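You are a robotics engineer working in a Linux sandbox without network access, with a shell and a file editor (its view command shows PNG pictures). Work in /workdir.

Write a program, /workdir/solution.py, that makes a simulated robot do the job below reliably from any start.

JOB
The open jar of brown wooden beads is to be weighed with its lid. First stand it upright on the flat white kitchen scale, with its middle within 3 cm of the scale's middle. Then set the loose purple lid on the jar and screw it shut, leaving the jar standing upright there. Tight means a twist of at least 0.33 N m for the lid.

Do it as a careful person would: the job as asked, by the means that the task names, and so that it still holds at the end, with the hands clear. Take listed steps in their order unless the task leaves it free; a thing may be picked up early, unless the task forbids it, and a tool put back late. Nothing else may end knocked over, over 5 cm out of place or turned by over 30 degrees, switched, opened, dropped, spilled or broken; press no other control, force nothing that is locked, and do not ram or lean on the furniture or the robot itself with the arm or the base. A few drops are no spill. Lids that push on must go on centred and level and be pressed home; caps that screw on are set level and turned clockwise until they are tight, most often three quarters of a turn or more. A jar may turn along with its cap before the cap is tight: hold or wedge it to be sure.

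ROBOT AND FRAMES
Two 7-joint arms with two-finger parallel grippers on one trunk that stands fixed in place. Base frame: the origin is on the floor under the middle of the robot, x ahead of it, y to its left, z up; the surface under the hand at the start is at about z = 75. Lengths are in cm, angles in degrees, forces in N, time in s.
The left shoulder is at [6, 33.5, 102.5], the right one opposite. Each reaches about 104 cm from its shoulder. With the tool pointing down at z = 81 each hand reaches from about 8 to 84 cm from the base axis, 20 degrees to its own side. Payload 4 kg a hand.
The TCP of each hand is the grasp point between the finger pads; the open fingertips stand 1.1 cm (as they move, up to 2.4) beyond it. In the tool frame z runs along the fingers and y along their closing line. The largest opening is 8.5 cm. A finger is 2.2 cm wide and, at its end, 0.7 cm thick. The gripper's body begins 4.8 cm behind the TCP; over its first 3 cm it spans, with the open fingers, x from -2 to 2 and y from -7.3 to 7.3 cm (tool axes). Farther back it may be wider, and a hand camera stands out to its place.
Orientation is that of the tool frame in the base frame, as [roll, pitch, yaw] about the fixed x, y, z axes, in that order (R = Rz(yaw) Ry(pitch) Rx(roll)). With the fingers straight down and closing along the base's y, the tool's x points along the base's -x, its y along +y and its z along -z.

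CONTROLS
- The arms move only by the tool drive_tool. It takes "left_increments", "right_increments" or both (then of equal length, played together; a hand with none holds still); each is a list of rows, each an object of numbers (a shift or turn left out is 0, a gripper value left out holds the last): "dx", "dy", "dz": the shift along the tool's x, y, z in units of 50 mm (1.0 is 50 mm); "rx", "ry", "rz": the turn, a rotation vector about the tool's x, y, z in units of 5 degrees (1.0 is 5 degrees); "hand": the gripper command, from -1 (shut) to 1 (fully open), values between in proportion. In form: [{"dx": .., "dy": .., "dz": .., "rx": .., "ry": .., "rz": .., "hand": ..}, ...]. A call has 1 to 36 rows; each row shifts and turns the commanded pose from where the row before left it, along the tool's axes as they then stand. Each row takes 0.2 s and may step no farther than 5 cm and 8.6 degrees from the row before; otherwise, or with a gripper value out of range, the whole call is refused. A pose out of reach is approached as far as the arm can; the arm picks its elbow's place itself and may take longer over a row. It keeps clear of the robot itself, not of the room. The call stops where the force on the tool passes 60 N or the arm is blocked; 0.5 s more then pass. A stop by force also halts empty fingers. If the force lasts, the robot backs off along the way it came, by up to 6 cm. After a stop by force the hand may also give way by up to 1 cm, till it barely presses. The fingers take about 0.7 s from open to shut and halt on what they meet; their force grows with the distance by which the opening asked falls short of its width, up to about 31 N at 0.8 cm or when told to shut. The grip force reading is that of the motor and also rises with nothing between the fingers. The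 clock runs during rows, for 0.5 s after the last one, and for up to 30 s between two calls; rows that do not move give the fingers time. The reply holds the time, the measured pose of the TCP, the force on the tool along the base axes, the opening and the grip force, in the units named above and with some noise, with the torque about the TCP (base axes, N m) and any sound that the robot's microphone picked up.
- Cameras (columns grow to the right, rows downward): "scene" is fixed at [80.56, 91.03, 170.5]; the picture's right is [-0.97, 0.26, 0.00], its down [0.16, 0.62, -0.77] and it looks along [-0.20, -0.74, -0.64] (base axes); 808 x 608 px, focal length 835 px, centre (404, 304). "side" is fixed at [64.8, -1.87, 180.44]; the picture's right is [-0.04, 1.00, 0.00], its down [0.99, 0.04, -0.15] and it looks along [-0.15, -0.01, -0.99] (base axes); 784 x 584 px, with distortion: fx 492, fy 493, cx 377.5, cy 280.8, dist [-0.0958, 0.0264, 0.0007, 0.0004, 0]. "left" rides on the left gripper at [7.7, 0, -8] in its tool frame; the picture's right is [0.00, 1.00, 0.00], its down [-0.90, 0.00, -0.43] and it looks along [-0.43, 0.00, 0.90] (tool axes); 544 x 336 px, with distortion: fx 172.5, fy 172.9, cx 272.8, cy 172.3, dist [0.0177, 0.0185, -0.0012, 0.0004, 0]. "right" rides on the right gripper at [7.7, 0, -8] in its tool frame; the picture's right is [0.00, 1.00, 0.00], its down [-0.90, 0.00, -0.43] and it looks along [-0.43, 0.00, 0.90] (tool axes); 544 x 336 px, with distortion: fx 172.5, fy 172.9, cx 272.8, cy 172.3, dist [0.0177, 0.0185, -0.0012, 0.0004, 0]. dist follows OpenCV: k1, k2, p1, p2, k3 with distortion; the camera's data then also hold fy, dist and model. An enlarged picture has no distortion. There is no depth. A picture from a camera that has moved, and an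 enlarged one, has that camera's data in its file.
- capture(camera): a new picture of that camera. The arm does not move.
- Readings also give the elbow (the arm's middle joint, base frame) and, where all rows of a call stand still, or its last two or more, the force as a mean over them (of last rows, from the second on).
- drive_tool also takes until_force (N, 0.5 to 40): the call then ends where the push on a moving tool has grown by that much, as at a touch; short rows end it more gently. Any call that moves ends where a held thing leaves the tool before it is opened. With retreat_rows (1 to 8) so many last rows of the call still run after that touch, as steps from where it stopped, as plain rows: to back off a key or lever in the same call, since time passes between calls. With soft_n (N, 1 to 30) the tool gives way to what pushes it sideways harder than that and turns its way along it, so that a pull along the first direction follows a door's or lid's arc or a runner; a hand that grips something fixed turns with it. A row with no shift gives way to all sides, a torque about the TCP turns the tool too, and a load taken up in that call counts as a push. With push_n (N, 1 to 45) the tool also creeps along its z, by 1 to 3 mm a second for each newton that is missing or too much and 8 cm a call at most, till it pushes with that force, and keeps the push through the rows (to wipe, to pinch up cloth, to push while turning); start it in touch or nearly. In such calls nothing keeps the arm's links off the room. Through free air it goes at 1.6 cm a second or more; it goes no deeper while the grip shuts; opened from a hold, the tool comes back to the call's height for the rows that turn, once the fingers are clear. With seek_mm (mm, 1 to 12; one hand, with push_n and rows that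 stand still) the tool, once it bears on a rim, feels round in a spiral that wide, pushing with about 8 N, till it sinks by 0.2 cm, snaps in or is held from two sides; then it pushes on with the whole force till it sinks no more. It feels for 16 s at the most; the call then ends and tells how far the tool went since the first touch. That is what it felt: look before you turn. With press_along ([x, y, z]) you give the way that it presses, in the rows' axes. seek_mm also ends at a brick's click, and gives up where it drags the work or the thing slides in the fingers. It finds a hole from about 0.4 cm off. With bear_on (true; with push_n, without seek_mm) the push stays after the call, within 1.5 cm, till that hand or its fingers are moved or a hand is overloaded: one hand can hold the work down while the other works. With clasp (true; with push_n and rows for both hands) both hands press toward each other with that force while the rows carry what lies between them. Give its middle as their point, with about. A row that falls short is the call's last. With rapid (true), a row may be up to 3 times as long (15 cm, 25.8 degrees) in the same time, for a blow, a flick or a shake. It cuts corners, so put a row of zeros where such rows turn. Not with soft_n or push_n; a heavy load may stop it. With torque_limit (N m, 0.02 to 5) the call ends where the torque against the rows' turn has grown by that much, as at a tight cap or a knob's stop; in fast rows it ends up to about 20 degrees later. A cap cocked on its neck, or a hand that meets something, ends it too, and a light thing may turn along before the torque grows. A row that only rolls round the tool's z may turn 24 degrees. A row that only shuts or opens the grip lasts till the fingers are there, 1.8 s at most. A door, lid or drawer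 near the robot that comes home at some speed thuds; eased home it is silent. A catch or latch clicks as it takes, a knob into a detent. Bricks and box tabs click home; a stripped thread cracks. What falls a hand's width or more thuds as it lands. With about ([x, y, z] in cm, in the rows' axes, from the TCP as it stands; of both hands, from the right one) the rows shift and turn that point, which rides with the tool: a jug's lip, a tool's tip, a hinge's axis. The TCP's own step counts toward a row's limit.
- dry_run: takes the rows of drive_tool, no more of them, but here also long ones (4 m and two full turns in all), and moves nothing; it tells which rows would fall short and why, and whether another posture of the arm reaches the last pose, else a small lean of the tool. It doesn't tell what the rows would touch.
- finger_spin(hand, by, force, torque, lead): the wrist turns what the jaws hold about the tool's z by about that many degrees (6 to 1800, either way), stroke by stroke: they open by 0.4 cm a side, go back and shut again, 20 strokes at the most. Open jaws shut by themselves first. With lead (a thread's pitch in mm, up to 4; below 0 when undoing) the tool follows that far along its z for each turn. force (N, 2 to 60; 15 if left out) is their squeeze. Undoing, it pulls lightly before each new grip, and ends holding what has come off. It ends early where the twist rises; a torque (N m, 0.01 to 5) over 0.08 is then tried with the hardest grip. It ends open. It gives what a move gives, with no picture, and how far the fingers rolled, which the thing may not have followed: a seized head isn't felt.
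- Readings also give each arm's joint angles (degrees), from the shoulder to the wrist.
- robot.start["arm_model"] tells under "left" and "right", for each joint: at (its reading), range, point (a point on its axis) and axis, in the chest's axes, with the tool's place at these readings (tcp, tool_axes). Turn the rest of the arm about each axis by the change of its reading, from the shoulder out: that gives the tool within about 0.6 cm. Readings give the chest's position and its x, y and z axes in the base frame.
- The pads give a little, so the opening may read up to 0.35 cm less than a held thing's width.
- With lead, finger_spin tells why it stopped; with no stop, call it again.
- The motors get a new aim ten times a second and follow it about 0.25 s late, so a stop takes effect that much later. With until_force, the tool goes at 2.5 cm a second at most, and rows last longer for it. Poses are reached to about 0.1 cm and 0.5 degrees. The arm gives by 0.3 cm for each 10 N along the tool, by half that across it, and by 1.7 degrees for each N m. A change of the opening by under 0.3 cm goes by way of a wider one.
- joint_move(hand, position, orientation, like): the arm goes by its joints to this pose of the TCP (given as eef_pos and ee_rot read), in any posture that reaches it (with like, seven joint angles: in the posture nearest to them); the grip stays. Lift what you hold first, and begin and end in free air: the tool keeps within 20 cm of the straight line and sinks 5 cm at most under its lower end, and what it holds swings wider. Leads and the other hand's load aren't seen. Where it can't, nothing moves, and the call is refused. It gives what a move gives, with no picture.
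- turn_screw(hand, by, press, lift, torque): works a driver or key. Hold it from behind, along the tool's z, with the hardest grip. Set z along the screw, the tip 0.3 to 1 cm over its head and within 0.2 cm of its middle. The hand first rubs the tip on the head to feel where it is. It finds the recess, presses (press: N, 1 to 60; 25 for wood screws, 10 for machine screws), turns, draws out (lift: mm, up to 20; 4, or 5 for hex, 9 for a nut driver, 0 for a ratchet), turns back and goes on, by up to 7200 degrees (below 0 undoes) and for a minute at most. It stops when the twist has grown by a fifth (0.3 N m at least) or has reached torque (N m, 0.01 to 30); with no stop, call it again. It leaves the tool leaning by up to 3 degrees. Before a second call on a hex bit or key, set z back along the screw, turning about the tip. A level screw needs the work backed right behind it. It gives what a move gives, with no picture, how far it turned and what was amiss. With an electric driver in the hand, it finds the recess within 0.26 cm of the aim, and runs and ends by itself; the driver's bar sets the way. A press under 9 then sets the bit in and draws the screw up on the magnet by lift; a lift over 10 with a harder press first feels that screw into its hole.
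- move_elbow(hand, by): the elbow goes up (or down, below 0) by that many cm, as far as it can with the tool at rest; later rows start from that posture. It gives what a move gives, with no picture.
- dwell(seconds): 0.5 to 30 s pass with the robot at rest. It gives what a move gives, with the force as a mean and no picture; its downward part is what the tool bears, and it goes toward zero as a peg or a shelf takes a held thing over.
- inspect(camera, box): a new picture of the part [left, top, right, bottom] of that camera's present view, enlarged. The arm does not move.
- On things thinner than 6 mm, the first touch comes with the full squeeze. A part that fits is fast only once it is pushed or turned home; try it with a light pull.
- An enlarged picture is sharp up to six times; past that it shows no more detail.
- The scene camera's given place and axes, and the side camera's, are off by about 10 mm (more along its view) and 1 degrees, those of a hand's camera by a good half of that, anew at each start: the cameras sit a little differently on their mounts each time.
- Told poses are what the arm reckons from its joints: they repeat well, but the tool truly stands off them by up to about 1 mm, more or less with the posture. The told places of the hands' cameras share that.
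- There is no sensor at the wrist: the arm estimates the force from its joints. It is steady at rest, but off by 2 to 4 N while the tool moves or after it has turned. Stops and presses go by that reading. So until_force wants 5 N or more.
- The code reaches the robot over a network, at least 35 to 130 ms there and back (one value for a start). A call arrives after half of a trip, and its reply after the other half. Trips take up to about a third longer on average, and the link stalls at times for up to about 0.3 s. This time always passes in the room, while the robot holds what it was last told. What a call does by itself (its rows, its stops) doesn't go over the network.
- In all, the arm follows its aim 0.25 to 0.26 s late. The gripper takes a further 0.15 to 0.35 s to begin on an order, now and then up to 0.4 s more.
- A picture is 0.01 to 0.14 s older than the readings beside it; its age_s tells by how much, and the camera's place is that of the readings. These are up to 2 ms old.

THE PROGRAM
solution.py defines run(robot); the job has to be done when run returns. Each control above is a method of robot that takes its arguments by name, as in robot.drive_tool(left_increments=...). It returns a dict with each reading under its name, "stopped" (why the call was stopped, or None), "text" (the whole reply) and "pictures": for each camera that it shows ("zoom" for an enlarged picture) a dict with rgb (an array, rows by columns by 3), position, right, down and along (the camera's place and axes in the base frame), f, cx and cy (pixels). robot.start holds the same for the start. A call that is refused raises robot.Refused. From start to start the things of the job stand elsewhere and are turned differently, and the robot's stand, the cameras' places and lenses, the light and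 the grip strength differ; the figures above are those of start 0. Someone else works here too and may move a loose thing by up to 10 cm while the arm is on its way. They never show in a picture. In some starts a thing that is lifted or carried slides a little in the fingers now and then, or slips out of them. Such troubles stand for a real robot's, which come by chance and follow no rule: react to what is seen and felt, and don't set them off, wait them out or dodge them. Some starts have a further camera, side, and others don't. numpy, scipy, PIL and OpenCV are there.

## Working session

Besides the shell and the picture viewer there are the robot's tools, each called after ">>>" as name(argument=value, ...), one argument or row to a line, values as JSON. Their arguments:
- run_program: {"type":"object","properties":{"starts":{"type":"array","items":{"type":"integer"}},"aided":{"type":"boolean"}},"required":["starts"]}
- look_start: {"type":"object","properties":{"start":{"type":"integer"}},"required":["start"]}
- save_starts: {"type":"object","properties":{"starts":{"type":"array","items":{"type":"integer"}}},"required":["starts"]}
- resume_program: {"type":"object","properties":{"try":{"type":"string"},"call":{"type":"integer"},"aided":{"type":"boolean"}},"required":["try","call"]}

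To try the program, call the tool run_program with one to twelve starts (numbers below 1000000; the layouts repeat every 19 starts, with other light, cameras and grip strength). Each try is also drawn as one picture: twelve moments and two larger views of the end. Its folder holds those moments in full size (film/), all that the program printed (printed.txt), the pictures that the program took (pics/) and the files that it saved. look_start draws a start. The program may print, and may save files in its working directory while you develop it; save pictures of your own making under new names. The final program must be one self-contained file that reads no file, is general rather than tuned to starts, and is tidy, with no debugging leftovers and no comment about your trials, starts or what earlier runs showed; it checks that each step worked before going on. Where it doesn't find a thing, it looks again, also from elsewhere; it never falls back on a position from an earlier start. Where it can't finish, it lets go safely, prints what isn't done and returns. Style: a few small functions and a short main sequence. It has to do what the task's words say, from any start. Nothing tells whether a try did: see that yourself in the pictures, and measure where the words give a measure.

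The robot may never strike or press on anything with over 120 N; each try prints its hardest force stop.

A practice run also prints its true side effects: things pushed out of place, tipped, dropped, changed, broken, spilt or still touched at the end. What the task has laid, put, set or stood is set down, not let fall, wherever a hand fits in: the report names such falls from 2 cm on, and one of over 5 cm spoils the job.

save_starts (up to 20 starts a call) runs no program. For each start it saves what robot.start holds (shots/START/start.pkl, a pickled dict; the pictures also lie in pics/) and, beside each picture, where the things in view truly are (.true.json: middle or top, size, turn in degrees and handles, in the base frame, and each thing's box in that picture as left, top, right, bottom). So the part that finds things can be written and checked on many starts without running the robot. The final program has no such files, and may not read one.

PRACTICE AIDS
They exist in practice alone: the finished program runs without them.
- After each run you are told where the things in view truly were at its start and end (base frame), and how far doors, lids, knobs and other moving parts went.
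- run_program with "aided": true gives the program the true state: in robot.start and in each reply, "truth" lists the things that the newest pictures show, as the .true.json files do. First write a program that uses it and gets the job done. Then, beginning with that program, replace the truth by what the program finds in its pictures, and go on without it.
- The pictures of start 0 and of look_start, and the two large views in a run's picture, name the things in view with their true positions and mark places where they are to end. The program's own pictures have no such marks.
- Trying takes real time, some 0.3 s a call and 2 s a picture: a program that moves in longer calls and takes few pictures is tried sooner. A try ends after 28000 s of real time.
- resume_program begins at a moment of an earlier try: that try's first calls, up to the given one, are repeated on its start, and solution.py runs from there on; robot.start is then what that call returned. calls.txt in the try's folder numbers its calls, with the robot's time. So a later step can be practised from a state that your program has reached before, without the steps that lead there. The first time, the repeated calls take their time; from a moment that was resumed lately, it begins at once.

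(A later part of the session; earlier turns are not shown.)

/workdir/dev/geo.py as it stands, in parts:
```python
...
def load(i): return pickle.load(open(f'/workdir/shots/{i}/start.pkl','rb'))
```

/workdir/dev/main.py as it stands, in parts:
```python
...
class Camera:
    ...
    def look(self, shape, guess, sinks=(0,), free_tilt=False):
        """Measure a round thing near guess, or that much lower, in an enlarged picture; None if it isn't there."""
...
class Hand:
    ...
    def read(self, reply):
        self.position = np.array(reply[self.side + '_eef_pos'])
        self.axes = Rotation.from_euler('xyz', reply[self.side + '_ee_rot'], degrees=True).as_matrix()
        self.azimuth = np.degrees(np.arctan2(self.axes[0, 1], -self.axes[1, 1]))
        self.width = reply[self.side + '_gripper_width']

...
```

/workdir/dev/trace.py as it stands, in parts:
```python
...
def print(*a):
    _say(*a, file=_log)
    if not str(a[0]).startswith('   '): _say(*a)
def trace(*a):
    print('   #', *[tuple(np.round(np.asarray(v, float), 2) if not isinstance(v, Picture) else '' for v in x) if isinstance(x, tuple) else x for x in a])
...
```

>>> run_program(
  starts=[1,2,8,13,17,11,16,15,18,41],
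  aided=true,
)

```text
start 1: the program ran to its end; ended at 168 s after 145 calls; force stops 0; side effects: none; picture: runs/017_start1/film.png
truly, at the start (base frame, cm): bead jar middle [60.5, -21.2, 79.6], turned -60.0 degrees; kitchen scale middle [83.0, 16.0, 75.9], turned -86.0 degrees; lid middle [58.0, 10.0, 75.7], turned -90.0 degrees; left bead box latch middle [71.4, -29.2, 75.6], turned to 70.0 degrees (shut 0.0, open 70.0); right bead box latch middle [67.2, -38.4, 75.6], turned to 70.0 degrees (shut 0.0, open 70.0); winder crank middle [60.3, 34.5, 80.2], turned to 0.0 degrees (shut 0.0, open 360.0); kitchen scale tare button middle [74.8, 9.9, 76.9], slid to -0.0 (shut 0.0, open 0.2); bead box lid middle [75.7, -36.7, 76.1], turned to 184.0 degrees (shut 0.0, open 184.0); index card middle [73.0, -5.0, 75.1], turned -85.0 degrees
truly, at the end (base frame, cm): bead jar middle [83.3, 15.8, 81.4], turned -60.0 degrees; kitchen scale middle [83.0, 16.0, 75.9], turned -86.0 degrees; lid middle [83.3, 15.8, 86.0], turned -119.0 degrees; index card middle [73.0, -5.0, 75.1], turned -85.0 degrees; kitchen scale tare button middle [74.8, 9.9, 76.9], slid to -0.0 (shut 0.0, open 0.2); rubber stamp middle [88.0, -8.0, 78.9], turned -82.0 degrees; winder spool middle [70.4, 34.5, 80.7], turned to 0.0 degrees (shut 0.0, open 360.0); glue pot switch middle [99.4, 0.0, 77.0], turned to 12.0 degrees (shut 12.0, open -12.0); left bead box latch middle [71.4, -29.2, 75.6], turned to 70.0 degrees (shut 0.0, open 70.0); winder crank middle [60.3, 34.5, 80.2], turned to 0.0 degrees (shut 0.0, open 360.0); glue pot middle [106.0, 0.0, 77.8], turned -90.0 degrees; desk lamp middle [107.6, 29.0, 97.8], turned -78.0 degrees; bead box lid middle [75.7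, -36.7, 76.1], turned to 184.0 degrees (shut 0.0, open 184.0); right bead box latch middle [67.2, -38.4, 75.6], turned to 70.0 degrees (shut 0.0, open 70.0); ink pad middle [110.0, -21.0, 75.8], turned -90.0 degrees; elastic cord hank middle [95.2, -37.1, 75.5], turned -90.0 degrees
truly, parts that move: left bead box latch turns from 0 (shut) to 70 (open) degrees: 70 at the start, 70 to 70 on the way, 70 at the end; right bead box latch turns from 0 (shut) to 70 (open) degrees: 70 at the start, 70 to 70 on the way, 70 at the end; winder crank turns from 0 (shut) to 360 (open) degrees: 0 at the start, 0 to 0 on the way, 0 at the end; kitchen scale tare button slides from 0 (shut) to 2 (open) mm: -0 at the start, -0 to -0 on the way, -0 at the end; bead box lid turns from 0 (shut) to 184 (open) degrees: 184 at the start, 184 to 184 on the way, 184 at the end; winder spool turns from 0 (shut) to 360 (open) degrees: 0 at the start, 0 to 0 on the way, 0 at the end; glue pot switch turns from 12 (shut) to -12 (open) degrees: 12 at the start, 12 to 12 on the way, 12 at the end; desk lamp switch slides from 0 (shut) to 2 (open) mm: -0 at the start, -0 to -0 on the way, -0 at the end
The jar stands 0.3 cm from the middle of the scale.
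INJECT at 26.2, row 4 of 12 [64.75 13.55 90.12]
Setback: the left hand did not get to its place: injected.
The lid is not where it was; looking again.
The lid stopped after 0 degrees, at 0.00 N m.

start 2: the program ran to its end; ended at 137 s after 116 calls; force stops 0; side effects: none; picture: runs/017_start2/film.png
truly, at the start (base frame, cm): bead jar middle [55.6, -28.4, 79.6], turned 152.0 degrees; kitchen scale middle [70.6, 9.4, 75.9], turned 167.0 degrees; lid middle [53.0, 5.0, 75.7], turned -90.0 degrees; winder crank middle [55.3, 29.5, 80.2], turned to 0.0 degrees (shut 0.0, open 360.0); kitchen scale tare button middle [67.1, 19.0, 76.9], slid to -0.0 (shut 0.0, open 0.2); winder spool middle [65.4, 29.5, 80.7], turned to 0.0 degrees (shut 0.0, open 360.0); index card middle [68.0, -10.0, 75.1], turned -85.0 degrees; right bead box latch middle [62.2, -43.4, 75.6], turned to 70.0 degrees (shut 0.0, open 70.0); left bead box latch middle [66.4, -34.2, 75.6], turned to 70.0 degrees (shut 0.0, open 70.0)
truly, at the end (base frame, cm): bead jar middle [70.9, 9.6, 81.4], turned 151.0 degrees; kitchen scale middle [70.6, 9.4, 75.9], turned 167.0 degrees; lid middle [70.9, 9.6, 86.0], turned -90.0 degrees; index card middle [68.0, -10.0, 75.1], turned -85.0 degrees; kitchen scale tare button middle [67.1, 19.0, 76.9], slid to -0.0 (shut 0.0, open 0.2); winder spool middle [65.4, 29.5, 80.7], turned to 0.0 degrees (shut 0.0, open 360.0); rubber stamp middle [83.0, -13.0, 78.9], turned -82.0 degrees; winder crank middle [55.3, 29.5, 80.2], turned to 0.0 degrees (shut 0.0, open 360.0); left bead box latch middle [66.4, -34.2, 75.6], turned to 70.0 degrees (shut 0.0, open 70.0); glue pot switch middle [94.4, -5.0, 77.0], turned to 12.0 degrees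 (shut 12.0, open -12.0); glue pot middle [101.0, -5.0, 77.8], turned -90.0 degrees; bead box lid middle [70.7, -41.7, 76.1], turned to 184.0 degrees (shut 0.0, open 184.0); right bead box latch middle [62.2, -43.4, 75.6], turned to 70.0 degrees (shut 0.0, open 70.0); desk lamp middle [102.6, 24.0, 97.8], turned -78.0 degrees
truly, parts that move: winder crank turns from 0 (shut) to 360 (open) degrees: 0 at the start, 0 to 0 on the way, 0 at the end; kitchen scale tare button slides from 0 (shut) to 2 (open) mm: -0 at the start, -0 to -0 on the way, -0 at the end; winder spool turns from 0 (shut) to 360 (open) degrees: 0 at the start, 0 to 0 on the way, 0 at the end; right bead box latch turns from 0 (shut) to 70 (open) degrees: 70 at the start, 70 to 70 on the way, 70 at the end; left bead box latch turns from 0 (shut) to 70 (open) degrees: 70 at the start, 70 to 70 on the way, 70 at the end; bead box lid turns from 0 (shut) to 184 (open) degrees: 184 at the start, 184 to 184 on the way, 184 at the end; glue pot switch turns from 12 (shut) to -12 (open) degrees: 12 at the start, 12 to 12 on the way, 12 at the end; desk lamp switch slides from 0 (shut) to 2 (open) mm: -0 at the start, -0 to -0 on the way, -0 at the end
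The jar stands 0.2 cm from the middle of the scale.
The lid stopped after 0 degrees, at 0.00 N m.

start 8: the program ran to its end; ended at 166 s after 150 calls; force stops 0; side effects: none; picture: runs/017_start8/film.png
truly, at the start (base frame, cm): bead jar middle [50.4, -33.7, 79.6], turned 4.0 degrees; kitchen scale middle [78.0, 11.0, 75.9], turned -86.0 degrees; right bead box latch middle [62.2, -43.4, 75.6], turned to 70.0 degrees (shut 0.0, open 70.0); left bead box latch middle [66.4, -34.2, 75.6], turned to 70.0 degrees (shut 0.0, open 70.0); bead box lid middle [70.7, -41.7, 76.1], turned to 184.0 degrees (shut 0.0, open 184.0); lid middle [53.0, 5.0, 75.7], turned -90.0 degrees; winder crank middle [55.3, 29.5, 80.2], turned to 0.0 degrees (shut 0.0, open 360.0); winder spool middle [65.4, 29.5, 80.7], turned to 0.0 degrees (shut 0.0, open 360.0); kitchen scale tare button middle [69.8, 4.9, 76.9], slid to -0.0 (shut 0.0, open 0.2); index card middle [68.0, -10.0, 75.1], turned -85.0 degrees
truly, at the end (base frame, cm): bead jar middle [78.4, 11.2, 81.4], turned 4.0 degrees; kitchen scale middle [78.0, 11.0, 75.9], turned -86.0 degrees; lid middle [78.4, 11.2, 86.0], turned -92.0 degrees; index card middle [68.0, -10.0, 75.1], turned -85.0 degrees; kitchen scale tare button middle [69.8, 4.9, 76.9], slid to -0.0 (shut 0.0, open 0.2); rubber stamp middle [83.0, -13.0, 78.9], turned -82.0 degrees; winder spool middle [65.4, 29.5, 80.7], turned to 0.0 degrees (shut 0.0, open 360.0); glue pot switch middle [94.4, -5.0, 77.0], turned to 12.0 degrees (shut 12.0, open -12.0); winder crank middle [55.3, 29.5, 80.2], turned to 0.0 degrees (shut 0.0, open 360.0); left bead box latch middle [66.4, -34.2, 75.6], turned to 70.0 degrees (shut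 0.0, open 70.0); desk lamp middle [102.6, 24.0, 97.8], turned -78.0 degrees; glue pot middle [101.0, -5.0, 77.8], turned -90.0 degrees; desk lamp switch middle [110.6, 20.9, 77.2], slid to -0.0 (shut 0.0, open 0.2); bead box lid middle [70.7, -41.7, 76.1], turned to 184.0 degrees (shut 0.0, open 184.0); ink pad middle [105.0, -26.0, 75.8], turned -90.0 degrees; right bead box latch middle [62.2, -43.4, 75.6], turned to 70.0 degrees (shut 0.0, open 70.0)
truly, parts that move: right bead box latch turns from 0 (shut) to 70 (open) degrees: 70 at the start, 70 to 70 on the way, 70 at the end; left bead box latch turns from 0 (shut) to 70 (open) degrees: 70 at the start, 70 to 70 on the way, 70 at the end; bead box lid turns from 0 (shut) to 184 (open) degrees: 184 at the start, 184 to 184 on the way, 184 at the end; winder crank turns from 0 (shut) to 360 (open) degrees: 0 at the start, 0 to 0 on the way, 0 at the end; winder spool turns from 0 (shut) to 360 (open) degrees: 0 at the start, 0 to 0 on the way, 0 at the end; kitchen scale tare button slides from 0 (shut) to 2 (open) mm: -0 at the start, -0 to -0 on the way, -0 at the end; glue pot switch turns from 12 (shut) to -12 (open) degrees: 12 at the start, 12 to 12 on the way, 12 at the end; desk lamp switch slides from 0 (shut) to 2 (open) mm: -0 at the start, -0 to -0 on the way, -0 at the end
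The jar stands 0.1 cm from the middle of the scale.
INJECT at 24.7, row 2 of 11 [60.46  8.91 90.11]
Setback: the left hand did not get to its place: injected.
The lid is not where it was; looking again.
The lid stopped after 0 degrees, at 0.00 N m.

start 13: the program ran to its end; ended at 456 s after 576 calls; force stops 0; side effects: none; picture: runs/017_start13/film.png
truly, at the start (base frame, cm): bead jar middle [39.1, -13.3, 79.6], turned -115.0 degrees; kitchen scale middle [78.0, 6.0, 75.9], turned -86.0 degrees; winder crank middle [55.3, 24.5, 80.2], turned to 0.0 degrees (shut 0.0, open 360.0); lid middle [53.0, 0.0, 75.7], turned -90.0 degrees; winder spool middle [65.4, 24.5, 80.7], turned to 0.0 degrees (shut 0.0, open 360.0); kitchen scale tare button middle [69.8, -0.1, 76.9], slid to -0.0 (shut 0.0, open 0.2); index card middle [68.0, -15.0, 75.1], turned -85.0 degrees
truly, at the end (base frame, cm): bead jar middle [77.8, 6.1, 81.4], turned -149.0 degrees; kitchen scale middle [78.0, 6.0, 75.9], turned -86.0 degrees; index card middle [68.0, -15.0, 75.1], turned -85.0 degrees; kitchen scale tare button middle [69.8, -0.1, 76.9], slid to -0.0 (shut 0.0, open 0.2); rubber stamp middle [83.0, -18.0, 78.9], turned -82.0 degrees; lid middle [63.7, 8.0, 77.5], turned -159.0 degrees; glue pot switch middle [94.4, -10.0, 77.0], turned to 12.0 degrees (shut 12.0, open -12.0); winder crank middle [55.3, 24.5, 80.2], turned to 0.0 degrees (shut 0.0, open 360.0); left bead box latch middle [66.4, -39.2, 75.6], turned to 70.0 degrees (shut 0.0, open 70.0); glue pot middle [101.0, -10.0, 77.8], turned -90.0 degrees; winder spool middle [65.4, 24.5, 80.7], turned to 0.0 degrees (shut 0.0, open 360.0); bead box lid middle [70.7, -46.7, 76.1],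 turned to 184.0 degrees (shut 0.0, open 184.0); ink pad middle [105.0, -31.0, 75.8], turned -90.0 degrees; right bead box latch middle [62.2, -48.4, 75.6], turned to 70.0 degrees (shut 0.0, open 70.0)
truly, parts that move: winder crank turns from 0 (shut) to 360 (open) degrees: 0 at the start, 0 to 0 on the way, 0 at the end; winder spool turns from 0 (shut) to 360 (open) degrees: 0 at the start, 0 to 0 on the way, 0 at the end; kitchen scale tare button slides from 0 (shut) to 2 (open) mm: -0 at the start, -0 to -0 on the way, -0 at the end; left bead box latch turns from 0 (shut) to 70 (open) degrees: 70 at the start, 70 to 70 on the way, 70 at the end; right bead box latch turns from 0 (shut) to 70 (open) degrees: 70 at the start, 70 to 70 on the way, 70 at the end; bead box lid turns from 0 (shut) to 184 (open) degrees: 184 at the start, 184 to 184 on the way, 184 at the end; glue pot switch turns from 12 (shut) to -12 (open) degrees: 12 at the start, 12 to 12 on the way, 12 at the end; desk lamp switch slides from 0 (shut) to 2 (open) mm: -0 at the start, -0 to -0 on the way, -0 at the end
The jar stands 0.1 cm from the middle of the scale.
INJECT at 25.7, row 4 of 12 [59.25  3.37 90.09]
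Setback: the left hand did not get to its place: injected.
The lid is not where it was; looking again.
Setback: the lid is nowhere to be seen.
The lid is not where it was; looking again.
Setback: the lid is nowhere to be seen.
The lid is not where it was; looking again.
Setback: the lid is nowhere to be seen.
The lid is not where it was; looking again.
Setback: the lid is nowhere to be seen.
The lid is not where it was; looking again.
Setback: the lid is nowhere to be seen.
The lid is not where it was; looking again.
Setback: the lid is nowhere to be seen.
The lid is not where it was; looking again.
Setback: the lid is nowhere to be seen.
The lid is not where it was; looking again.
Setback: the lid is nowhere to be seen.
The lid is not where it was; looking again.
Setback: the lid is nowhere to be seen.
The lid is not where it was; looking again.
Setback: the lid is nowhere to be seen.
The lid is not where it was; looking again.
Setback: the lid is nowhere to be seen.
Not done: screwing the lid shut, the final check.

start 17: the program ran to its end; ended at 177 s after 156 calls; force stops 0; side effects: none; picture: runs/017_start17/film.png
truly, at the start (base frame, cm): bead jar middle [56.7, -16.8, 79.6], turned -121.0 degrees; kitchen scale middle [78.0, 16.0, 75.9], turned -86.0 degrees; lid middle [53.0, 10.0, 75.7], turned -90.0 degrees; winder crank middle [55.3, 34.5, 80.2], turned to 0.0 degrees (shut 0.0, open 360.0); winder spool middle [65.4, 34.5, 80.7], turned to 0.0 degrees (shut 0.0, open 360.0); kitchen scale tare button middle [69.8, 9.9, 76.9], slid to -0.0 (shut 0.0, open 0.2); left bead box latch middle [66.4, -29.2, 75.6], turned to 70.0 degrees (shut 0.0, open 70.0); right bead box latch middle [62.2, -38.4, 75.6], turned to 70.0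 degrees (shut 0.0, open 70.0); bead box lid middle [70.7, -36.7, 76.1], turned to 184.0 degrees (shut 0.0, open 184.0); index card middle [68.0, -5.0, 75.1], turned -85.0 degrees
truly, at the end (base frame, cm): bead jar middle [78.1, 16.2, 81.4], turned -121.0 degrees; kitchen scale middle [78.0, 16.0, 75.9], turned -86.0 degrees; lid middle [78.1, 16.2, 86.0], turned -82.0 degrees; index card middle [68.0, -5.0, 75.1], turned -85.0 degrees; kitchen scale tare button middle [69.8, 9.9, 76.9], slid to -0.0 (shut 0.0, open 0.2); rubber stamp middle [83.0, -8.0, 78.9], turned -82.0 degrees; winder spool middle [65.4, 34.5, 80.7], turned to 0.0 degrees (shut 0.0, open 360.0); glue pot switch middle [94.4, 0.0, 77.0], turned to 12.0 degrees (shut 12.0, open -12.0); winder crank middle [55.3, 34.5, 80.2], turned to 0.0 degrees (shut 0.0, open 360.0); left bead box latch middle [66.4, -29.2, 75.6], turned to 70.0 degrees (shut 0.0, open 70.0); desk lamp middle [102.6, 29.0, 97.8], turned -78.0 degrees; glue pot middle [101.0, 0.0, 77.8], turned -90.0 degrees; desk lamp switch middle [110.6, 25.9, 77.2], slid to -0.0 (shut 0.0, open 0.2); bead box lid middle [70.7, -36.7, 76.1], turned to 184.0 degrees (shut 0.0, open 184.0); right bead box latch middle [62.2, -38.4, 75.6], turned to 70.0 degrees (shut 0.0, open 70.0); ink pad middle [105.0, -21.0, 75.8], turned -90.0 degrees
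truly, parts that move: winder crank turns from 0 (shut) to 360 (open) degrees: 0 at the start, 0 to 0 on the way, 0 at the end; winder spool turns from 0 (shut) to 360 (open) degrees: 0 at the start, 0 to 0 on the way, 0 at the end; kitchen scale tare button slides from 0 (shut) to 2 (open) mm: -0 at the start, -0 to -0 on the way, -0 at the end; left bead box latch turns from 0 (shut) to 70 (open) degrees: 70 at the start, 70 to 70 on the way, 70 at the end; right bead box latch turns from 0 (shut) to 70 (open) degrees: 70 at the start, 70 to 70 on the way, 70 at the end; bead box lid turns from 0 (shut) to 184 (open) degrees: 184 at the start, 184 to 184 on the way, 184 at the end; glue pot switch turns from 12 (shut) to -12 (open) degrees: 12 at the start, 12 to 12 on the way, 12 at the end; desk lamp switch slides from 0 (shut) to 2 (open) mm: -0 at the start, -0 to -0 on the way, -0 at the end
The jar stands 0.2 cm from the middle of the scale.
INJECT at 24.0, row 2 of 12 [59.9  13.79 90.19]
Setback: the left hand did not get to its place: injected.
The lid is not where it was; looking again.
The lid did not go over the neck; aiming again.
The lid stopped after 0 degrees, at 0.00 N m.

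start 11: the program ran to its end; ended at 347 s after 316 calls; force stops 7, the hardest at 72 N; side effects: none; picture: runs/017_start11/film.png
truly, at the start (base frame, cm): bead jar middle [41.6, -28.1, 79.6], turned -90.0 degrees; kitchen scale middle [73.0, 16.0, 75.9], turned -86.0 degrees; lid middle [48.0, 10.0, 75.7], turned -90.0 degrees; kitchen scale tare button middle [64.8, 9.9, 76.9], slid to -0.0 (shut 0.0, open 0.2); index card middle [63.0, -5.0, 75.1], turned -85.0 degrees; winder crank middle [50.3, 34.5, 80.2], turned to 0.0 degrees (shut 0.0, open 360.0); winder spool middle [60.4, 34.5, 80.7], turned to 0.0 degrees (shut 0.0, open 360.0); rubber stamp middle [78.0, -8.0, 78.9], turned -82.0 degrees; left bead box latch middle [61.4, -29.2, 75.6], turned to 70.0 degrees (shut 0.0, open 70.0); right bead box latch middle [57.2, -38.4, 75.6], turned to 70.0 degrees (shut 0.0, open 70.0)
truly, at the end (base frame, cm): bead jar middle [73.0, 16.1, 81.4], turned -100.0 degrees; kitchen scale middle [73.0, 16.0, 75.9], turned -86.0 degrees; index card middle [63.0, -5.0, 75.1], turned -85.0 degrees; lid middle [63.9, 23.3, 77.5], turned 138.0 degrees; kitchen scale tare button middle [64.8, 9.9, 76.9], slid to -0.0 (shut 0.0, open 0.2); winder spool middle [60.4, 34.5, 80.7], turned to 0.0 degrees (shut 0.0, open 360.0); rubber stamp middle [78.0, -8.0, 78.9], turned -82.0 degrees; winder crank middle [50.3, 34.5, 80.2], turned to 0.0 degrees (shut 0.0, open 360.0); glue pot switch middle [89.4, 0.0, 77.0], turned to 12.0 degrees (shut 12.0, open -12.0); left bead box latch middle [61.4, -29.2, 75.6], turned to 70.0 degrees (shut 0.0, open 70.0); glue pot middle [96.0, 0.0, 77.8], turned -90.0 degrees; bead box lid middle [65.7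, -36.7, 76.1], turned to 184.0 degrees (shut 0.0, open 184.0); desk lamp middle [97.6, 29.0, 97.8], turned -78.0 degrees; right bead box latch middle [57.2, -38.4, 75.6], turned to 70.0 degrees (shut 0.0, open 70.0); ink pad middle [100.0, -21.0, 75.8], turned -90.0 degrees; elastic cord hank middle [85.2, -37.1, 75.5], turned -90.0 degrees
truly, parts that move: kitchen scale tare button slides from 0 (shut) to 2 (open) mm: -0 at the start, -0 to -0 on the way, -0 at the end; winder crank turns from 0 (shut) to 360 (open) degrees: 0 at the start, 0 to 0 on the way, 0 at the end; winder spool turns from 0 (shut) to 360 (open) degrees: 0 at the start, 0 to 0 on the way, 0 at the end; left bead box latch turns from 0 (shut) to 70 (open) degrees: 70 at the start, 70 to 70 on the way, 70 at the end; right bead box latch turns from 0 (shut) to 70 (open) degrees: 70 at the start, 70 to 70 on the way, 70 at the end; bead box lid turns from 0 (shut) to 184 (open) degrees: 184 at the start, 184 to 184 on the way, 184 at the end; glue pot switch turns from 12 (shut) to -12 (open) degrees: 12 at the start, 12 to 12 on the way, 12 at the end; desk lamp switch slides from 0 (shut) to 2 (open) mm: -0 at the start, -0 to -0 on the way, -0 at the end
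The jar stands 0.1 cm from the middle of the scale.
INJECT at 34.8, row 1 of 8 [65.69 19.06 90.09]
Setback: the left hand did not get to its place: injected.
The lid is not where it was; looking again.
Setback: the left hand did not get to its place: out of reach.
Setback: the left hand did not get to its place: stopped in row 2 (left hand): the arm was blocked (hand on something outside); the commanded pose is now the measured one.
Setback: the left hand did not get to its place: stopped in row 2 (left hand): the force on the tool passed its limit at 63 N (the readings are from after the stop); the commanded pose is now the measured one.
Setback: the left hand did not get to its place: stopped in row 2 (left hand): the force on the tool passed its limit at 60 N (the readings are from after the stop); the commanded pose is now the measured one.
Setback: the left hand did not get to its place: stopped in row 2 (left hand): the arm was blocked (hand on something outside); the commanded pose is now the measured one.
Setback: the left hand did not get to its place: stopped in row 2 (left hand): the force on the tool passed its limit at 72 N (the readings are from after the stop); the commanded pose is now the measured one.
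Setback: the left hand did not get to its place: stopped in row 2 (left hand): the force on the tool passed its limit at 68 N (the readings are from after the stop); the commanded pose is now the measured one.
Setback: the left hand did not get to its place: stopped in row 2 (left hand): the force on the tool passed its limit at 66 N (the readings are from after the stop); the commanded pose is now the measured one.
Setback: the fingers did not get down beside the lid.
Setback: the left hand did not get to its place: stopped in row 2 (left hand): the force on the tool passed its limit at 69 N (the readings are from after the stop); the commanded pose is now the measured one.
Setback: the left hand did not get to its place: stopped in row 2 (left hand): the force on the tool passed its limit at 60 N (the readings are from after the stop); the commanded pose is now the measured one.
Not done: screwing the lid shut, the final check.

start 16: the program ran to its end; ended at 1234 s after 1139 calls; force stops 0; side effects: none; picture: runs/017_start16/film.png
truly, at the start (base frame, cm): bead jar middle [53.6, -18.3, 79.6], turned -87.0 degrees; kitchen scale middle [78.0, 16.0, 75.9], turned -86.0 degrees; lid middle [53.0, 10.0, 75.7], turned -90.0 degrees; right bead box latch middle [62.2, -38.4, 75.6], turned to 70.0 degrees (shut 0.0, open 70.0); winder crank middle [55.3, 34.5, 80.2], turned to 0.0 degrees (shut 0.0, open 360.0); left bead box latch middle [66.4, -29.2, 75.6], turned to 70.0 degrees (shut 0.0, open 70.0); bead box lid middle [70.7, -36.7, 76.1], turned to 184.0 degrees (shut 0.0, open 184.0); winder spool middle [65.4, 34.5, 80.7], turned to 0.0 degrees (shut 0.0, open 360.0); kitchen scale tare button middle [69.8, 9.9, 76.9],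 slid to -0.0 (shut 0.0, open 0.2); index card middle [68.0, -5.0, 75.1], turned -85.0 degrees
truly, at the end (base frame, cm): bead jar middle [78.1, 16.1, 81.4], turned -87.0 degrees; kitchen scale middle [78.0, 16.0, 75.9], turned -86.0 degrees; index card middle [68.0, -5.0, 75.1], turned -85.0 degrees; kitchen scale tare button middle [69.8, 9.9, 76.9], slid to -0.0 (shut 0.0, open 0.2); winder spool middle [65.4, 34.5, 80.7], turned to 0.0 degrees (shut 0.0, open 360.0); lid middle [64.1, 21.3, 75.7], turned -86.0 degrees; rubber stamp middle [83.0, -8.0, 78.9], turned -82.0 degrees; winder crank middle [55.3, 34.5, 80.2], turned to 0.0 degrees (shut 0.0, open 360.0); glue pot switch middle [94.4, 0.0, 77.0], turned to 12.0 degrees (shut 12.0, open -12.0); left bead box latch middle [66.4, -29.2, 75.6], turned to 70.0 degrees (shut 0.0, open 70.0); glue pot middle [101.0, 0.0, 77.8], turned -90.0 degrees; bead box lid middle [70.7, -36.7, 76.1], turned to 184.0 degrees (shut 0.0, open 184.0); right bead box latch middle [62.2, -38.4, 75.6], turned to 70.0 degrees (shut 0.0, open 70.0); ink pad middle [105.0, -21.0, 75.8], turned -90.0 degrees; elastic cord hank middle [90.2, -37.1, 75.5], turned -90.0 degrees
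truly, parts that move: right bead box latch turns from 0 (shut) to 70 (open) degrees: 70 at the start, 70 to 70 on the way, 70 at the end; winder crank turns from 0 (shut) to 360 (open) degrees: 0 at the start, 0 to 0 on the way, 0 at the end; left bead box latch turns from 0 (shut) to 70 (open) degrees: 70 at the start, 70 to 70 on the way, 70 at the end; bead box lid turns from 0 (shut) to 184 (open) degrees: 184 at the start, 184 to 184 on the way, 184 at the end; winder spool turns from 0 (shut) to 360 (open) degrees: 0 at the start, 0 to 0 on the way, 0 at the end; kitchen scale tare button slides from 0 (shut) to 2 (open) mm: -0 at the start, -0 to -0 on the way, -0 at the end; glue pot switch turns from 12 (shut) to -12 (open) degrees: 12 at the start, 12 to 12 on the way, 12 at the end; desk lamp switch slides from 0 (shut) to 2 (open) mm: -0 at the start, -0 to -0 on the way, -0 at the end
 over the neck; aiming again.
The lid did not go over the neck; aiming again.
The lid did not go over the neck; aiming again.
Setback: the lid does not go over the neck.
The lid did not go over the neck; aiming again.
The lid did not go over the neck; aiming again.
The lid did not go over the neck; aiming again.
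The lid did not go over the neck; aiming again.
The lid did not go over the neck; aiming again.
The lid did not go over the neck; aiming again.
The lid did not go over the neck; aiming again.
Setback: the lid does not go over the neck.
The lid did not go over the neck; aiming again.
The lid did not go over the neck; aiming again.
The lid did not go over the neck; aiming again.
The lid did not go over the neck; aiming again.
The lid did not go over the neck; aiming again.
The lid did not go over the neck; aiming again.
The lid did not go over the neck; aiming again.
Setback: the lid does not go over the neck.
The lid did not go over the neck; aiming again.
The lid did not go over the neck; aiming again.
The lid did not go over the neck; aiming again.
The lid did not go over the neck; aiming again.
The lid did not go over the neck; aiming again.
The lid did not go over the neck; aiming again.
The lid did not go over the neck; aiming again.
Setback: the lid does not go over the neck.
The lid did not go over the neck; aiming again.
The lid did not go over the neck; aiming again.
The lid did not go over the neck; aiming again.
The lid did not go over the neck; aiming again.
The lid did not go over the neck; aiming again.
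The lid did not go over the neck; aiming again.
The lid did not go over the neck; aiming again.
Setback: the lid does not go over the neck.
The lid did not go over the neck; aiming again.
The lid did not go over the neck; aiming again.
The lid did not go over the neck; aiming again.
The lid did not go over the neck; aiming again.
The lid did not go over the neck; aiming again.
The lid did not go over the neck; aiming again.
The lid did not go over the neck; aiming again.
Setback: the lid does not go over the neck.
The lid did not go over the neck; aiming again.
The lid did not go over the neck; aiming again.
The lid did not go over the neck; aiming again.
The lid did not go over the neck; aiming again.
The lid did not go over the neck; aiming again.
The lid did not go over the neck; aiming again.
The lid did not go over the neck; aiming again.
Setback: the lid does not go over the neck.
Not done: screwing the lid shut, the final check.

start 15: the program ran to its end; ended at 1182 s after 1055 calls; force stops 0; side effects: none; picture: runs/017_start15/film.png
truly, at the start (base frame, cm): bead jar middle [55.2, -37.3, 79.6], turned -118.0 degrees; kitchen scale middle [83.0, 6.0, 75.9], turned -86.0 degrees; lid middle [58.0, 0.0, 75.7], turned -90.0 degrees; winder crank middle [60.3, 24.5, 80.2], turned to 0.0 degrees (shut 0.0, open 360.0); right bead box latch middle [67.2, -48.4, 75.6], turned to 70.0 degrees (shut 0.0, open 70.0); left bead box latch middle [71.4, -39.2, 75.6], turned to 70.0 degrees (shut 0.0, open 70.0); winder spool middle [70.4, 24.5, 80.7], turned to 0.0 degrees (shut 0.0, open 360.0); bead box lid middle [75.7, -46.7, 76.1], turned to 184.0 degrees (shut 0.0, open 184.0)
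truly, at the end (base frame, cm): bead jar middle [83.5, 6.7, 81.4], turned -131.0 degrees; kitchen scale middle [83.0, 6.0, 75.9], turned -86.0 degrees; index card middle [73.0, -15.0, 75.1], turned -85.0 degrees; kitchen scale tare button middle [74.8, -0.1, 76.9], slid to -0.0 (shut 0.0, open 0.2); lid middle [73.6, 8.4, 77.5], turned -176.0 degrees; rubber stamp middle [88.0, -18.0, 78.9], turned -82.0 degrees; winder spool middle [70.4, 24.5, 80.7], turned to 0.0 degrees (shut 0.0, open 360.0); winder crank middle [60.3, 24.5, 80.2], turned to 0.0 degrees (shut 0.0, open 360.0); glue pot switch middle [99.4, -10.0, 77.0], turned to 12.0 degrees (shut 12.0, open -12.0); left bead box latch middle [71.4, -39.2, 75.6], turned to 70.0 degrees (shut 0.0, open 70.0); glue pot middle [106.0, -10.0, 77.8], turned -90.0 degrees; bead box lid middle [75.7, -46.7, 76.1], turned to 184.0 degrees (shut 0.0, open 184.0); desk lamp middle [107.6, 19.0, 97.8], turned -78.0 degrees; ink pad middle [110.0, -31.0, 75.8], turned -90.0 degrees; right bead box latch middle [67.2, -48.4, 75.6], turned to 70.0 degrees (shut 0.0, open 70.0)
truly, parts that move: winder crank turns from 0 (shut) to 360 (open) degrees: 0 at the start, 0 to 0 on the way, 0 at the end; right bead box latch turns from 0 (shut) to 70 (open) degrees: 70 at the start, 70 to 70 on the way, 70 at the end; left bead box latch turns from 0 (shut) to 70 (open) degrees: 70 at the start, 70 to 70 on the way, 70 at the end; winder spool turns from 0 (shut) to 360 (open) degrees: 0 at the start, 0 to 0 on the way, 0 at the end; bead box lid turns from 0 (shut) to 184 (open) degrees: 184 at the start, 184 to 184 on the way, 184 at the end; kitchen scale tare button slides from 0 (shut) to 2 (open) mm: -0 at the start, -0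 to -0 on the way, -0 at the end; glue pot switch turns from 12 (shut) to -12 (open) degrees: 12 at the start, 12 to 12 on the way, 12 at the end; desk lamp switch slides from 0 (shut) to 2 (open) mm: -0 at the start, -0 to -0 on the way, -0 at the end
ing again.
The lid did not go over the neck; aiming again.
The lid did not go over the neck; aiming again.
The lid did not go over the neck; aiming again.
Setback: the lid does not go over the neck.
The lid did not go over the neck; aiming again.
The lid did not go over the neck; aiming again.
The lid did not go over the neck; aiming again.
The lid did not go over the neck; aiming again.
The lid did not go over the neck; aiming again.
The lid did not go over the neck; aiming again.
The lid did not go over the neck; aiming again.
Setback: the lid does not go over the neck.
Setback: the left hand did not get to its place: stopped in row 12 (left hand): the held thing left the tool; the commanded pose is now the measured one.
The lid is not where it was; looking again.
Setback: the left hand did not get to its place: stopped in row 9 (left hand): the held thing left the tool; the commanded pose is now the measured one.
The lid did not go over the neck; aiming again.
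The lid did not go over the neck; aiming again.
The lid did not go over the neck; aiming again.
The lid did not go over the neck; aiming again.
The lid did not go over the neck; aiming again.
The lid did not go over the neck; aiming again.
The lid did not go over the neck; aiming again.
Setback: the lid does not go over the neck.
The lid did not go over the neck; aiming again.
The lid did not go over the neck; aiming again.
The lid did not go over the neck; aiming again.
The lid did not go over the neck; aiming again.
The lid did not go over the neck; aiming again.
The lid did not go over the neck; aiming again.
The lid did not go over the neck; aiming again.
Setback: the lid does not go over the neck.
The lid did not go over the neck; aiming again.
The lid did not go over the neck; aiming again.
The lid did not go over the neck; aiming again.
The lid did not go over the neck; aiming again.
The lid did not go over the neck; aiming again.
The lid did not go over the neck; aiming again.
The lid did not go over the neck; aiming again.
Setback: the lid does not go over the neck.
The lid did not go over the neck; aiming again.
The lid did not go over the neck; aiming again.
The lid did not go over the neck; aiming again.
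The lid did not go over the neck; aiming again.
The lid did not go over the neck; aiming again.
The lid did not go over the neck; aiming again.
The lid did not go over the neck; aiming again.
Setback: the lid does not go over the neck.
Not done: screwing the lid shut, the final check.

start 18: the program ran to its end; ended at 681 s after 598 calls; force stops 0; side effects: none; picture: runs/017_start18/film.png
truly, at the start (base frame, cm): bead jar middle [56.9, -3.9, 79.6], turned -31.0 degrees; kitchen scale middle [83.0, 11.0, 75.9], turned -86.0 degrees; winder crank middle [60.3, 29.5, 80.2], turned to 0.0 degrees (shut 0.0, open 360.0); winder spool middle [70.4, 29.5, 80.7], turned to 0.0 degrees (shut 0.0, open 360.0); lid middle [58.0, 5.0, 75.7], turned -90.0 degrees; kitchen scale tare button middle [74.8, 4.9, 76.9], slid to -0.0 (shut 0.0, open 0.2)
truly, at the end (base frame, cm): bead jar middle [83.1, 11.1, 81.4], turned -36.0 degrees; kitchen scale middle [83.1, 11.0, 75.9], turned -86.0 degrees; lid middle [83.1, 11.1, 86.0], turned 137.0 degrees; index card middle [73.0, -10.0, 75.1], turned -85.0 degrees; kitchen scale tare button middle [74.9, 4.9, 76.9], slid to -0.0 (shut 0.0, open 0.2); rubber stamp middle [88.0, -13.0, 78.9], turned -82.0 degrees; winder spool middle [70.4, 29.5, 80.7], turned to 0.0 degrees (shut 0.0, open 360.0); glue pot switch middle [99.4, -5.0, 77.0], turned to 12.0 degrees (shut 12.0, open -12.0); winder crank middle [60.3, 29.5, 80.2], turned to 0.0 degrees (shut 0.0, open 360.0); left bead box latch middle [71.4, -34.2, 75.6], turned to 70.0 degrees (shut 0.0, open 70.0); desk lamp middle [107.6, 24.0, 97.8], turned -78.0 degrees; glue pot middle [106.0, -5.0, 77.8], turned -90.0 degrees; desk lamp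 switch middle [115.6, 20.9, 77.2], slid to -0.0 (shut 0.0, open 0.2); bead box lid middle [75.7, -41.7, 76.1], turned to 184.0 degrees (shut 0.0, open 184.0); right bead box latch middle [67.2, -43.4, 75.6], turned to 70.0 degrees (shut 0.0, open 70.0); ink pad middle [110.0, -26.0, 75.8], turned -90.0 degrees
truly, parts that move: winder crank turns from 0 (shut) to 360 (open) degrees: 0 at the start, 0 to 0 on the way, 0 at the end; winder spool turns from 0 (shut) to 360 (open) degrees: 0 at the start, 0 to 0 on the way, 0 at the end; kitchen scale tare button slides from 0 (shut) to 2 (open) mm: -0 at the start, -0 to -0 on the way, -0 at the end; left bead box latch turns from 0 (shut) to 70 (open) degrees: 70 at the start, 70 to 70 on the way, 70 at the end; right bead box latch turns from 0 (shut) to 70 (open) degrees: 70 at the start, 70 to 70 on the way, 70 at the end; bead box lid turns from 0 (shut) to 184 (open) degrees: 184 at the start, 184 to 184 on the way, 184 at the end; glue pot switch turns from 12 (shut) to -12 (open) degrees: 12 at the start, 12 to 12 on the way, 12 at the end; desk lamp switch slides from 0 (shut) to 2 (open) mm: -0 at the start, -0 to -0 on the way, -0 at the end
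The jar stands 0.1 cm from the middle of the scale.
INJECT at 30.2, row 8 of 12 [64.54  8.67 89.98]
Setback: the left hand did not get to its place: injected.
The lid is not where it was; looking again.
The lid did not go over the neck; aiming again.
The lid did not go over the neck; aiming again.
The lid did not go over the neck; aiming again.
The lid did not go over the neck; aiming again.
The lid did not go over the neck; aiming again.
The lid did not go over the neck; aiming again.
The lid did not go over the neck; aiming again.
Setback: the lid does not go over the neck.
The lid did not go over the neck; aiming again.
The lid did not go over the neck; aiming again.
The lid did not go over the neck; aiming again.
The lid did not go over the neck; aiming again.
The lid did not go over the neck; aiming again.
The lid did not go over the neck; aiming again.
The lid did not go over the neck; aiming again.
Setback: the lid does not go over the neck.
Setback: the fingers did not get down beside the lid.
Setback: the lid slipped out of the fingers.
The lid did not go over the neck; aiming again.
The lid did not go over the neck; aiming again.
The lid did not go over the neck; aiming again.
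The lid did not go over the neck; aiming again.
The lid did not go over the neck; aiming again.
The lid did not go over the neck; aiming again.
The lid did not go over the neck; aiming again.
Setback: the lid does not go over the neck.
The lid did not go over the neck; aiming again.
The lid did not go over the neck; aiming again.
The lid did not go over the neck; aiming again.
The lid stopped after 0 degrees, at 0.00 N m.

start 41: the program ran to its end; ended at 345 s after 266 calls; force stops 0; side effects: none; picture: runs/017_start41/film.png
truly, at the start (base frame, cm): bead jar middle [52.8, -38.4, 79.6], turned 43.0 degrees; kitchen scale middle [73.0, 6.0, 75.9], turned -86.0 degrees; lid middle [48.0, 0.0, 75.7], turned -90.0 degrees; right bead box latch middle [57.3, -48.3, 75.6], turned to 70.0 degrees (shut 0.0, open 70.0); left bead box latch middle [61.5, -39.2, 75.6], turned to 70.0 degrees (shut 0.0, open 70.0); winder crank middle [50.3, 24.5, 80.2], turned to 0.0 degrees (shut 0.0, open 360.0); bead box lid middle [65.7, -46.7, 76.1], turned to 184.0 degrees (shut 0.0, open 184.0); kitchen scale tare button middle [64.8, -0.1, 76.9], slid to -0.0 (shut 0.0, open 0.2); winder spool middle [60.4, 24.5, 80.7], turned to 0.0 degrees (shut 0.0, open 360.0); index card middle [63.0, -15.0, 75.1], turned -85.0 degrees
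truly, at the end (base frame, cm): bead jar middle [73.2, 6.2, 81.4], turned 43.0 degrees; kitchen scale middle [73.0, 6.0, 75.9], turned -86.0 degrees; index card middle [63.0, -15.0, 75.1], turned -85.0 degrees; kitchen scale tare button middle [64.8, -0.1, 76.9], slid to -0.0 (shut 0.0, open 0.2); lid middle [60.2, 6.0, 76.8], turned -81.0 degrees; rubber stamp middle [78.0, -18.0, 78.9], turned -82.0 degrees; winder spool middle [60.4, 24.5, 80.7], turned to 0.0 degrees (shut 0.0, open 360.0); winder crank middle [50.3, 24.5, 80.2], turned to 0.0 degrees (shut 0.0, open 360.0); glue pot switch middle [89.4, -10.0, 77.0], turned to 12.0 degrees (shut 12.0, open -12.0); left bead box latch middle [61.5, -39.2, 75.6], turned to 70.0 degrees (shut 0.0, open 70.0); glue pot middle [96.0, -10.0, 77.8], turned -90.0 degrees; bead box lid middle [65.7, -46.7, 76.1], turned to 184.0 degrees (shut 0.0, open 184.0); ink pad middle [100.0, -31.0, 75.8], turned -90.0 degrees; right bead box latch middle [57.3, -48.3, 75.6], turned to 70.0 degrees (shut 0.0, open 70.0)
truly, parts that move: right bead box latch turns from 0 (shut) to 70 (open) degrees: 70 at the start, 70 to 70 on the way, 70 at the end; left bead box latch turns from 0 (shut) to 70 (open) degrees: 70 at the start, 70 to 70 on the way, 70 at the end; winder crank turns from 0 (shut) to 360 (open) degrees: 0 at the start, 0 to 0 on the way, 0 at the end; bead box lid turns from 0 (shut) to 184 (open) degrees: 184 at the start, 184 to 184 on the way, 184 at the end; kitchen scale tare button slides from 0 (shut) to 2 (open) mm: -0 at the start, -0 to -0 on the way, -0 at the end; winder spool turns from 0 (shut) to 360 (open) degrees: 0 at the start, 0 to 0 on the way, 0 at the end; glue pot switch turns from 12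 (shut) to -12 (open) degrees: 12 at the start, 12 to 12 on the way, 12 at the end; desk lamp switch slides from 0 (shut) to 2 (open) mm: -0 at the start, -0 to -0 on the way, -0 at the end
The jar stands 0.1 cm from the middle of the scale.
INJECT at 27.4, row 5 of 12 [54.74  3.69 90.15]
Setback: the left hand did not get to its place: injected.
The lid is not where it was; looking again.
Setback: the fingers did not get down beside the lid.
Setback: the fingers did not get down beside the lid.
Setback: the fingers did not get down beside the lid.
Setback: the fingers did not get down beside the lid.
Setback: the fingers did not get down beside the lid.
Setback: the fingers did not get down beside the lid.
Setback: the fingers did not get down beside the lid.
Setback: the fingers did not get down beside the lid.
Setback: the fingers did not get down beside the lid.
Setback: the fingers did not get down beside the lid.
Setback: the fingers did not get down beside the lid.
Not done: screwing the lid shut, the final check.
```

```bash
cd /workdir && python3 - <<'EOF'
import pickle,glob,re,numpy as np
from PIL import Image, ImageDraw
W=Image.new('RGB',(400*4,300*3))
k=0
for s in (16,15,41,11,13,18):
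    L=open(f'runs/017_start{s}/trace.txt').read().split('\n')
    i=[n for n,l in enumerate(L) if l.startswith('INJECT')][0]
    ls=[l for l in L[i:] if 'left lid' in l][:9]
    print(s); print('\n'.join(l[:150] for l in ls[:8]))
    ns=[int(re.search(r'look(\d+)',l).group(1)) for l in ls]
    for n in (ns[3],ns[min(6,len(ns)-1)]):
        p=pickle.load(open(f'runs/017_start{s}/look_{n:03d}.pkl','rb'))
        im=Image.fromarray(p['pic']['rgb']); im.thumbnail((400,300)); ImageDraw.Draw(im).text((5,5),f'{s} {n}',fill=(255,0,0)); W.paste(im,((k%4)*400,(k//4)*300)); k+=1
W.save('pics/v.png')
EOF
```

```text
16
    look41 left lid guess [78.22 16.13 87.33] ->  TRUE [64.5 20.8 76.2] tilt 156
    look42 left lid guess [53.09 10.06 76.32] ->  TRUE [64.5 20.8 76.2] tilt 156
    look43 left lid guess [72.   30.25 77.4 ] -> [72.64 31.36 75.93] q0.57 tilt 0.0 TRUE [64.5 20.8 76.2] tilt 156
    look44 left lid guess [64.75 21.   77.4 ] -> [64.77 20.93 77.34] q0.56 tilt 0.0 TRUE [64.5 20.8 76.2] tilt 156
    look45 left lid guess [74.75 33.25 77.4 ] -> [75.75 34.6  74.77] q0.22 tilt 0.0 TRUE [64.5 20.8 76.2] tilt 156
    look55 left lid guess [72.25 30.   77.4 ] -> [73.71 30.97 74.36] q0.57 tilt 0.0 TRUE [64.5 20.8 76.2] tilt 156
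    look56 left lid guess [65.  21.  77.4] -> [65.17 21.03 76.63] q0.94 tilt 0.0 TRUE [64.5 20.8 76.2] tilt 156
    look57 left lid guess [65.17 21.03 76.63] -> [64.66 20.92 77.3 ] q0.92 tilt 0.0 TRUE [64.5 20.8 76.2] tilt 156
15
    look67 left lid guess [83.    6.75 87.26] ->  TRUE [62.9  5.7 76.5] tilt 180
    look68 left lid guess [62.01  5.58 76.29] -> [62.92  5.76 76.3 ] q1.00 tilt 0.0 TRUE [62.9  5.7 76.5] tilt 180
    look69 left lid guess [62.92  5.76 76.3 ] -> [62.9   5.74 76.3 ] q1.00 tilt 0.0 TRUE [62.9  5.7 76.5] tilt 180
    look70 left lid guess [62.9   5.74 76.3 ] -> [62.87  5.72 76.31] q1.00 tilt 0.0 TRUE [62.9  5.7 76.5] tilt 180
    look71 left lid guess [62.87  5.72 76.31] -> [62.88  5.71 76.3 ] q0.99 tilt 0.0 TRUE [62.9  5.7 76.5] tilt 180
    look72 left lid guess [62.84  5.71 77.8 ] -> [62.85  5.72 77.79] q0.99 tilt 0.0 TRUE [62.9  5.7 78. ] tilt 180
    look73 left lid guess [65.87  6.52 77.81] -> [65.85  6.54 77.82] q1.00 tilt 0.0 TRUE [65.9  6.5 78. ] tilt 180
    look74 left lid guess [65.84  6.56 88.87] -> [65.86  6.54 88.82] q1.00 tilt 0.0 TRUE [65.9  6.5 89.1] tilt 180
41
    look42 left lid guess [73.27  6.16 87.33] ->  TRUE [60.2  6.  76.4] tilt 154
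    look43 left lid guess [48.05 -0.01 76.26] ->  TRUE [60.2  6.  76.4] tilt 154
    look44 left lid guess [60.5  6.  77.4] -> [60.39  6.09 77.27] q0.66 tilt 0.0 TRUE [60.2  6.  76.4] tilt 154
    look45 left lid guess [66.75 20.   77.4 ] -> [70.44 24.71 74.82] q0.24 tilt 0.0 TRUE [60.2  6.  76.4] tilt 154
    look46 left lid guess [69.25 23.25 77.4 ] -> [70.33 24.63 74.96] q0.27 tilt 0.0 TRUE [60.2  6.  76.4] tilt 154
    look51 left lid guess [60.59  5.74 76.94] -> [60.36  6.01 77.36] q0.79 tilt 0.0 TRUE [60.2  6.  76.4] tilt 154
    look52 left lid guess [60.36  6.01 77.36] -> [60.34  6.04 77.24] q0.71 tilt 0.0 TRUE [60.2  6.  76.4] tilt 154
    look53 left lid guess [60.34  6.04 77.24] -> [60.31  6.03 77.18] q0.64 tilt 0.0 TRUE [60.2  6.  76.4] tilt 154
11
    look51 left lid guess [73.07 16.1  87.26] ->  TRUE [63.9 23.3 78.3] tilt 180
    look52 left lid guess [48.09  9.97 76.21] ->  TRUE [63.9 23.3 78.3] tilt 180
    look53 left lid guess [64.75 23.75 77.4 ] -> [64.35 23.49 77.85] q0.98 tilt 0.0 TRUE [63.9 23.3 78.3] tilt 180
    look54 left lid guess [64.35 23.49 77.85] -> [64.09 23.34 78.06] q1.00 tilt 0.0 TRUE [63.9 23.3 78.3] tilt 180
    look55 left lid guess [64.09 23.34 78.06] -> [64.07 23.36 78.08] q1.00 tilt 0.0 TRUE [63.9 23.3 78.3] tilt 180
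    look56 left lid guess [64.07 23.36 78.08] -> [64.05 23.32 78.1 ] q1.00 tilt 0.0 TRUE [63.9 23.3 78.3] tilt 180
    look57 left lid guess [73.07 16.1  87.26] ->  TRUE [63.9 23.3 78.3] tilt 180
    look58 left lid guess [64.05 23.32 78.1 ] -> [64.09 23.33 78.06] q1.00 tilt 0.0 TRUE [63.9 23.3 78.3] tilt 180
13
    look44 left lid guess [77.91  6.12 87.31] ->  TRUE [63.7  8.  75.5] tilt 90
    look45 left lid guess [53.06 -0.03 76.29] ->  TRUE [63.7  8.  75.5] tilt 90
    look46 left lid guess [72.   20.25 77.4 ] -> [72.56 21.31 75.99] q0.56 tilt 0.0 TRUE [63.7  8.  75.5] tilt 90
    look47 left lid guess [74.5 23.5 77.4] -> [75.65 24.8  74.57] q0.21 tilt 0.0 TRUE [63.7  8.  75.5] tilt 90
    look48 left lid guess [64.5  8.5 77.4] -> [63.94  8.2  78.04] q0.18 tilt 0.0 TRUE [63.7  8.  75.5] tilt 90
    look58 left lid guess [72.25 19.75 77.4 ] -> [73.71 19.96 73.99] q0.61 tilt 0.0 TRUE [63.7  8.  75.5] tilt 90
    look59 left lid guess [64.5   7.75 77.4 ] -> [64.17  7.99 77.43] q0.28 tilt 0.0 TRUE [63.7  8.  75.5] tilt 90
    look60 left lid guess [ 82.   -23.75  77.4 ] -> [ 91.55 -34.33  65.22] q0.00 tilt 0.0 TRUE [63.7  8.  75.5] tilt 90
18
    look39 left lid guess [82.9  11.35 87.3 ] ->  TRUE [70.8 12.3 76.4] tilt 32
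    look40 left lid guess [58.17  5.15 76.3 ] ->  TRUE [70.8 12.3 76.4] tilt 32
    look41 left lid guess [77.   25.25 77.4 ] -> [80.63 29.8  74.66] q0.26 tilt 0.0 TRUE [70.8 12.3 76.4] tilt 32
    look42 left lid guess [71.25 12.75 77.4 ] -> [71.1  12.57 77.46] q0.84 tilt 0.0 TRUE [70.8 12.3 76.4] tilt 32
    look43 left lid guess [71.1  12.57 77.46] -> [70.94 12.53 77.41] q0.70 tilt 0.0 TRUE [70.8 12.3 76.4] tilt 32
    look44 left lid guess [70.94 12.53 77.41] -> [70.93 12.51 77.37] q0.69 tilt 0.0 TRUE [70.8 12.3 76.4] tilt 32
    look45 left lid guess [70.93 12.51 77.37] -> [70.92 12.52 77.35] q0.66 tilt 0.0 TRUE [70.8 12.3 76.4] tilt 32
    look46 left lid guess [70.92 12.52 77.35] -> [70.91 12.59 77.41] q0.66 tilt 0.0 TRUE [70.7 12.4 76.5] tilt 31
```

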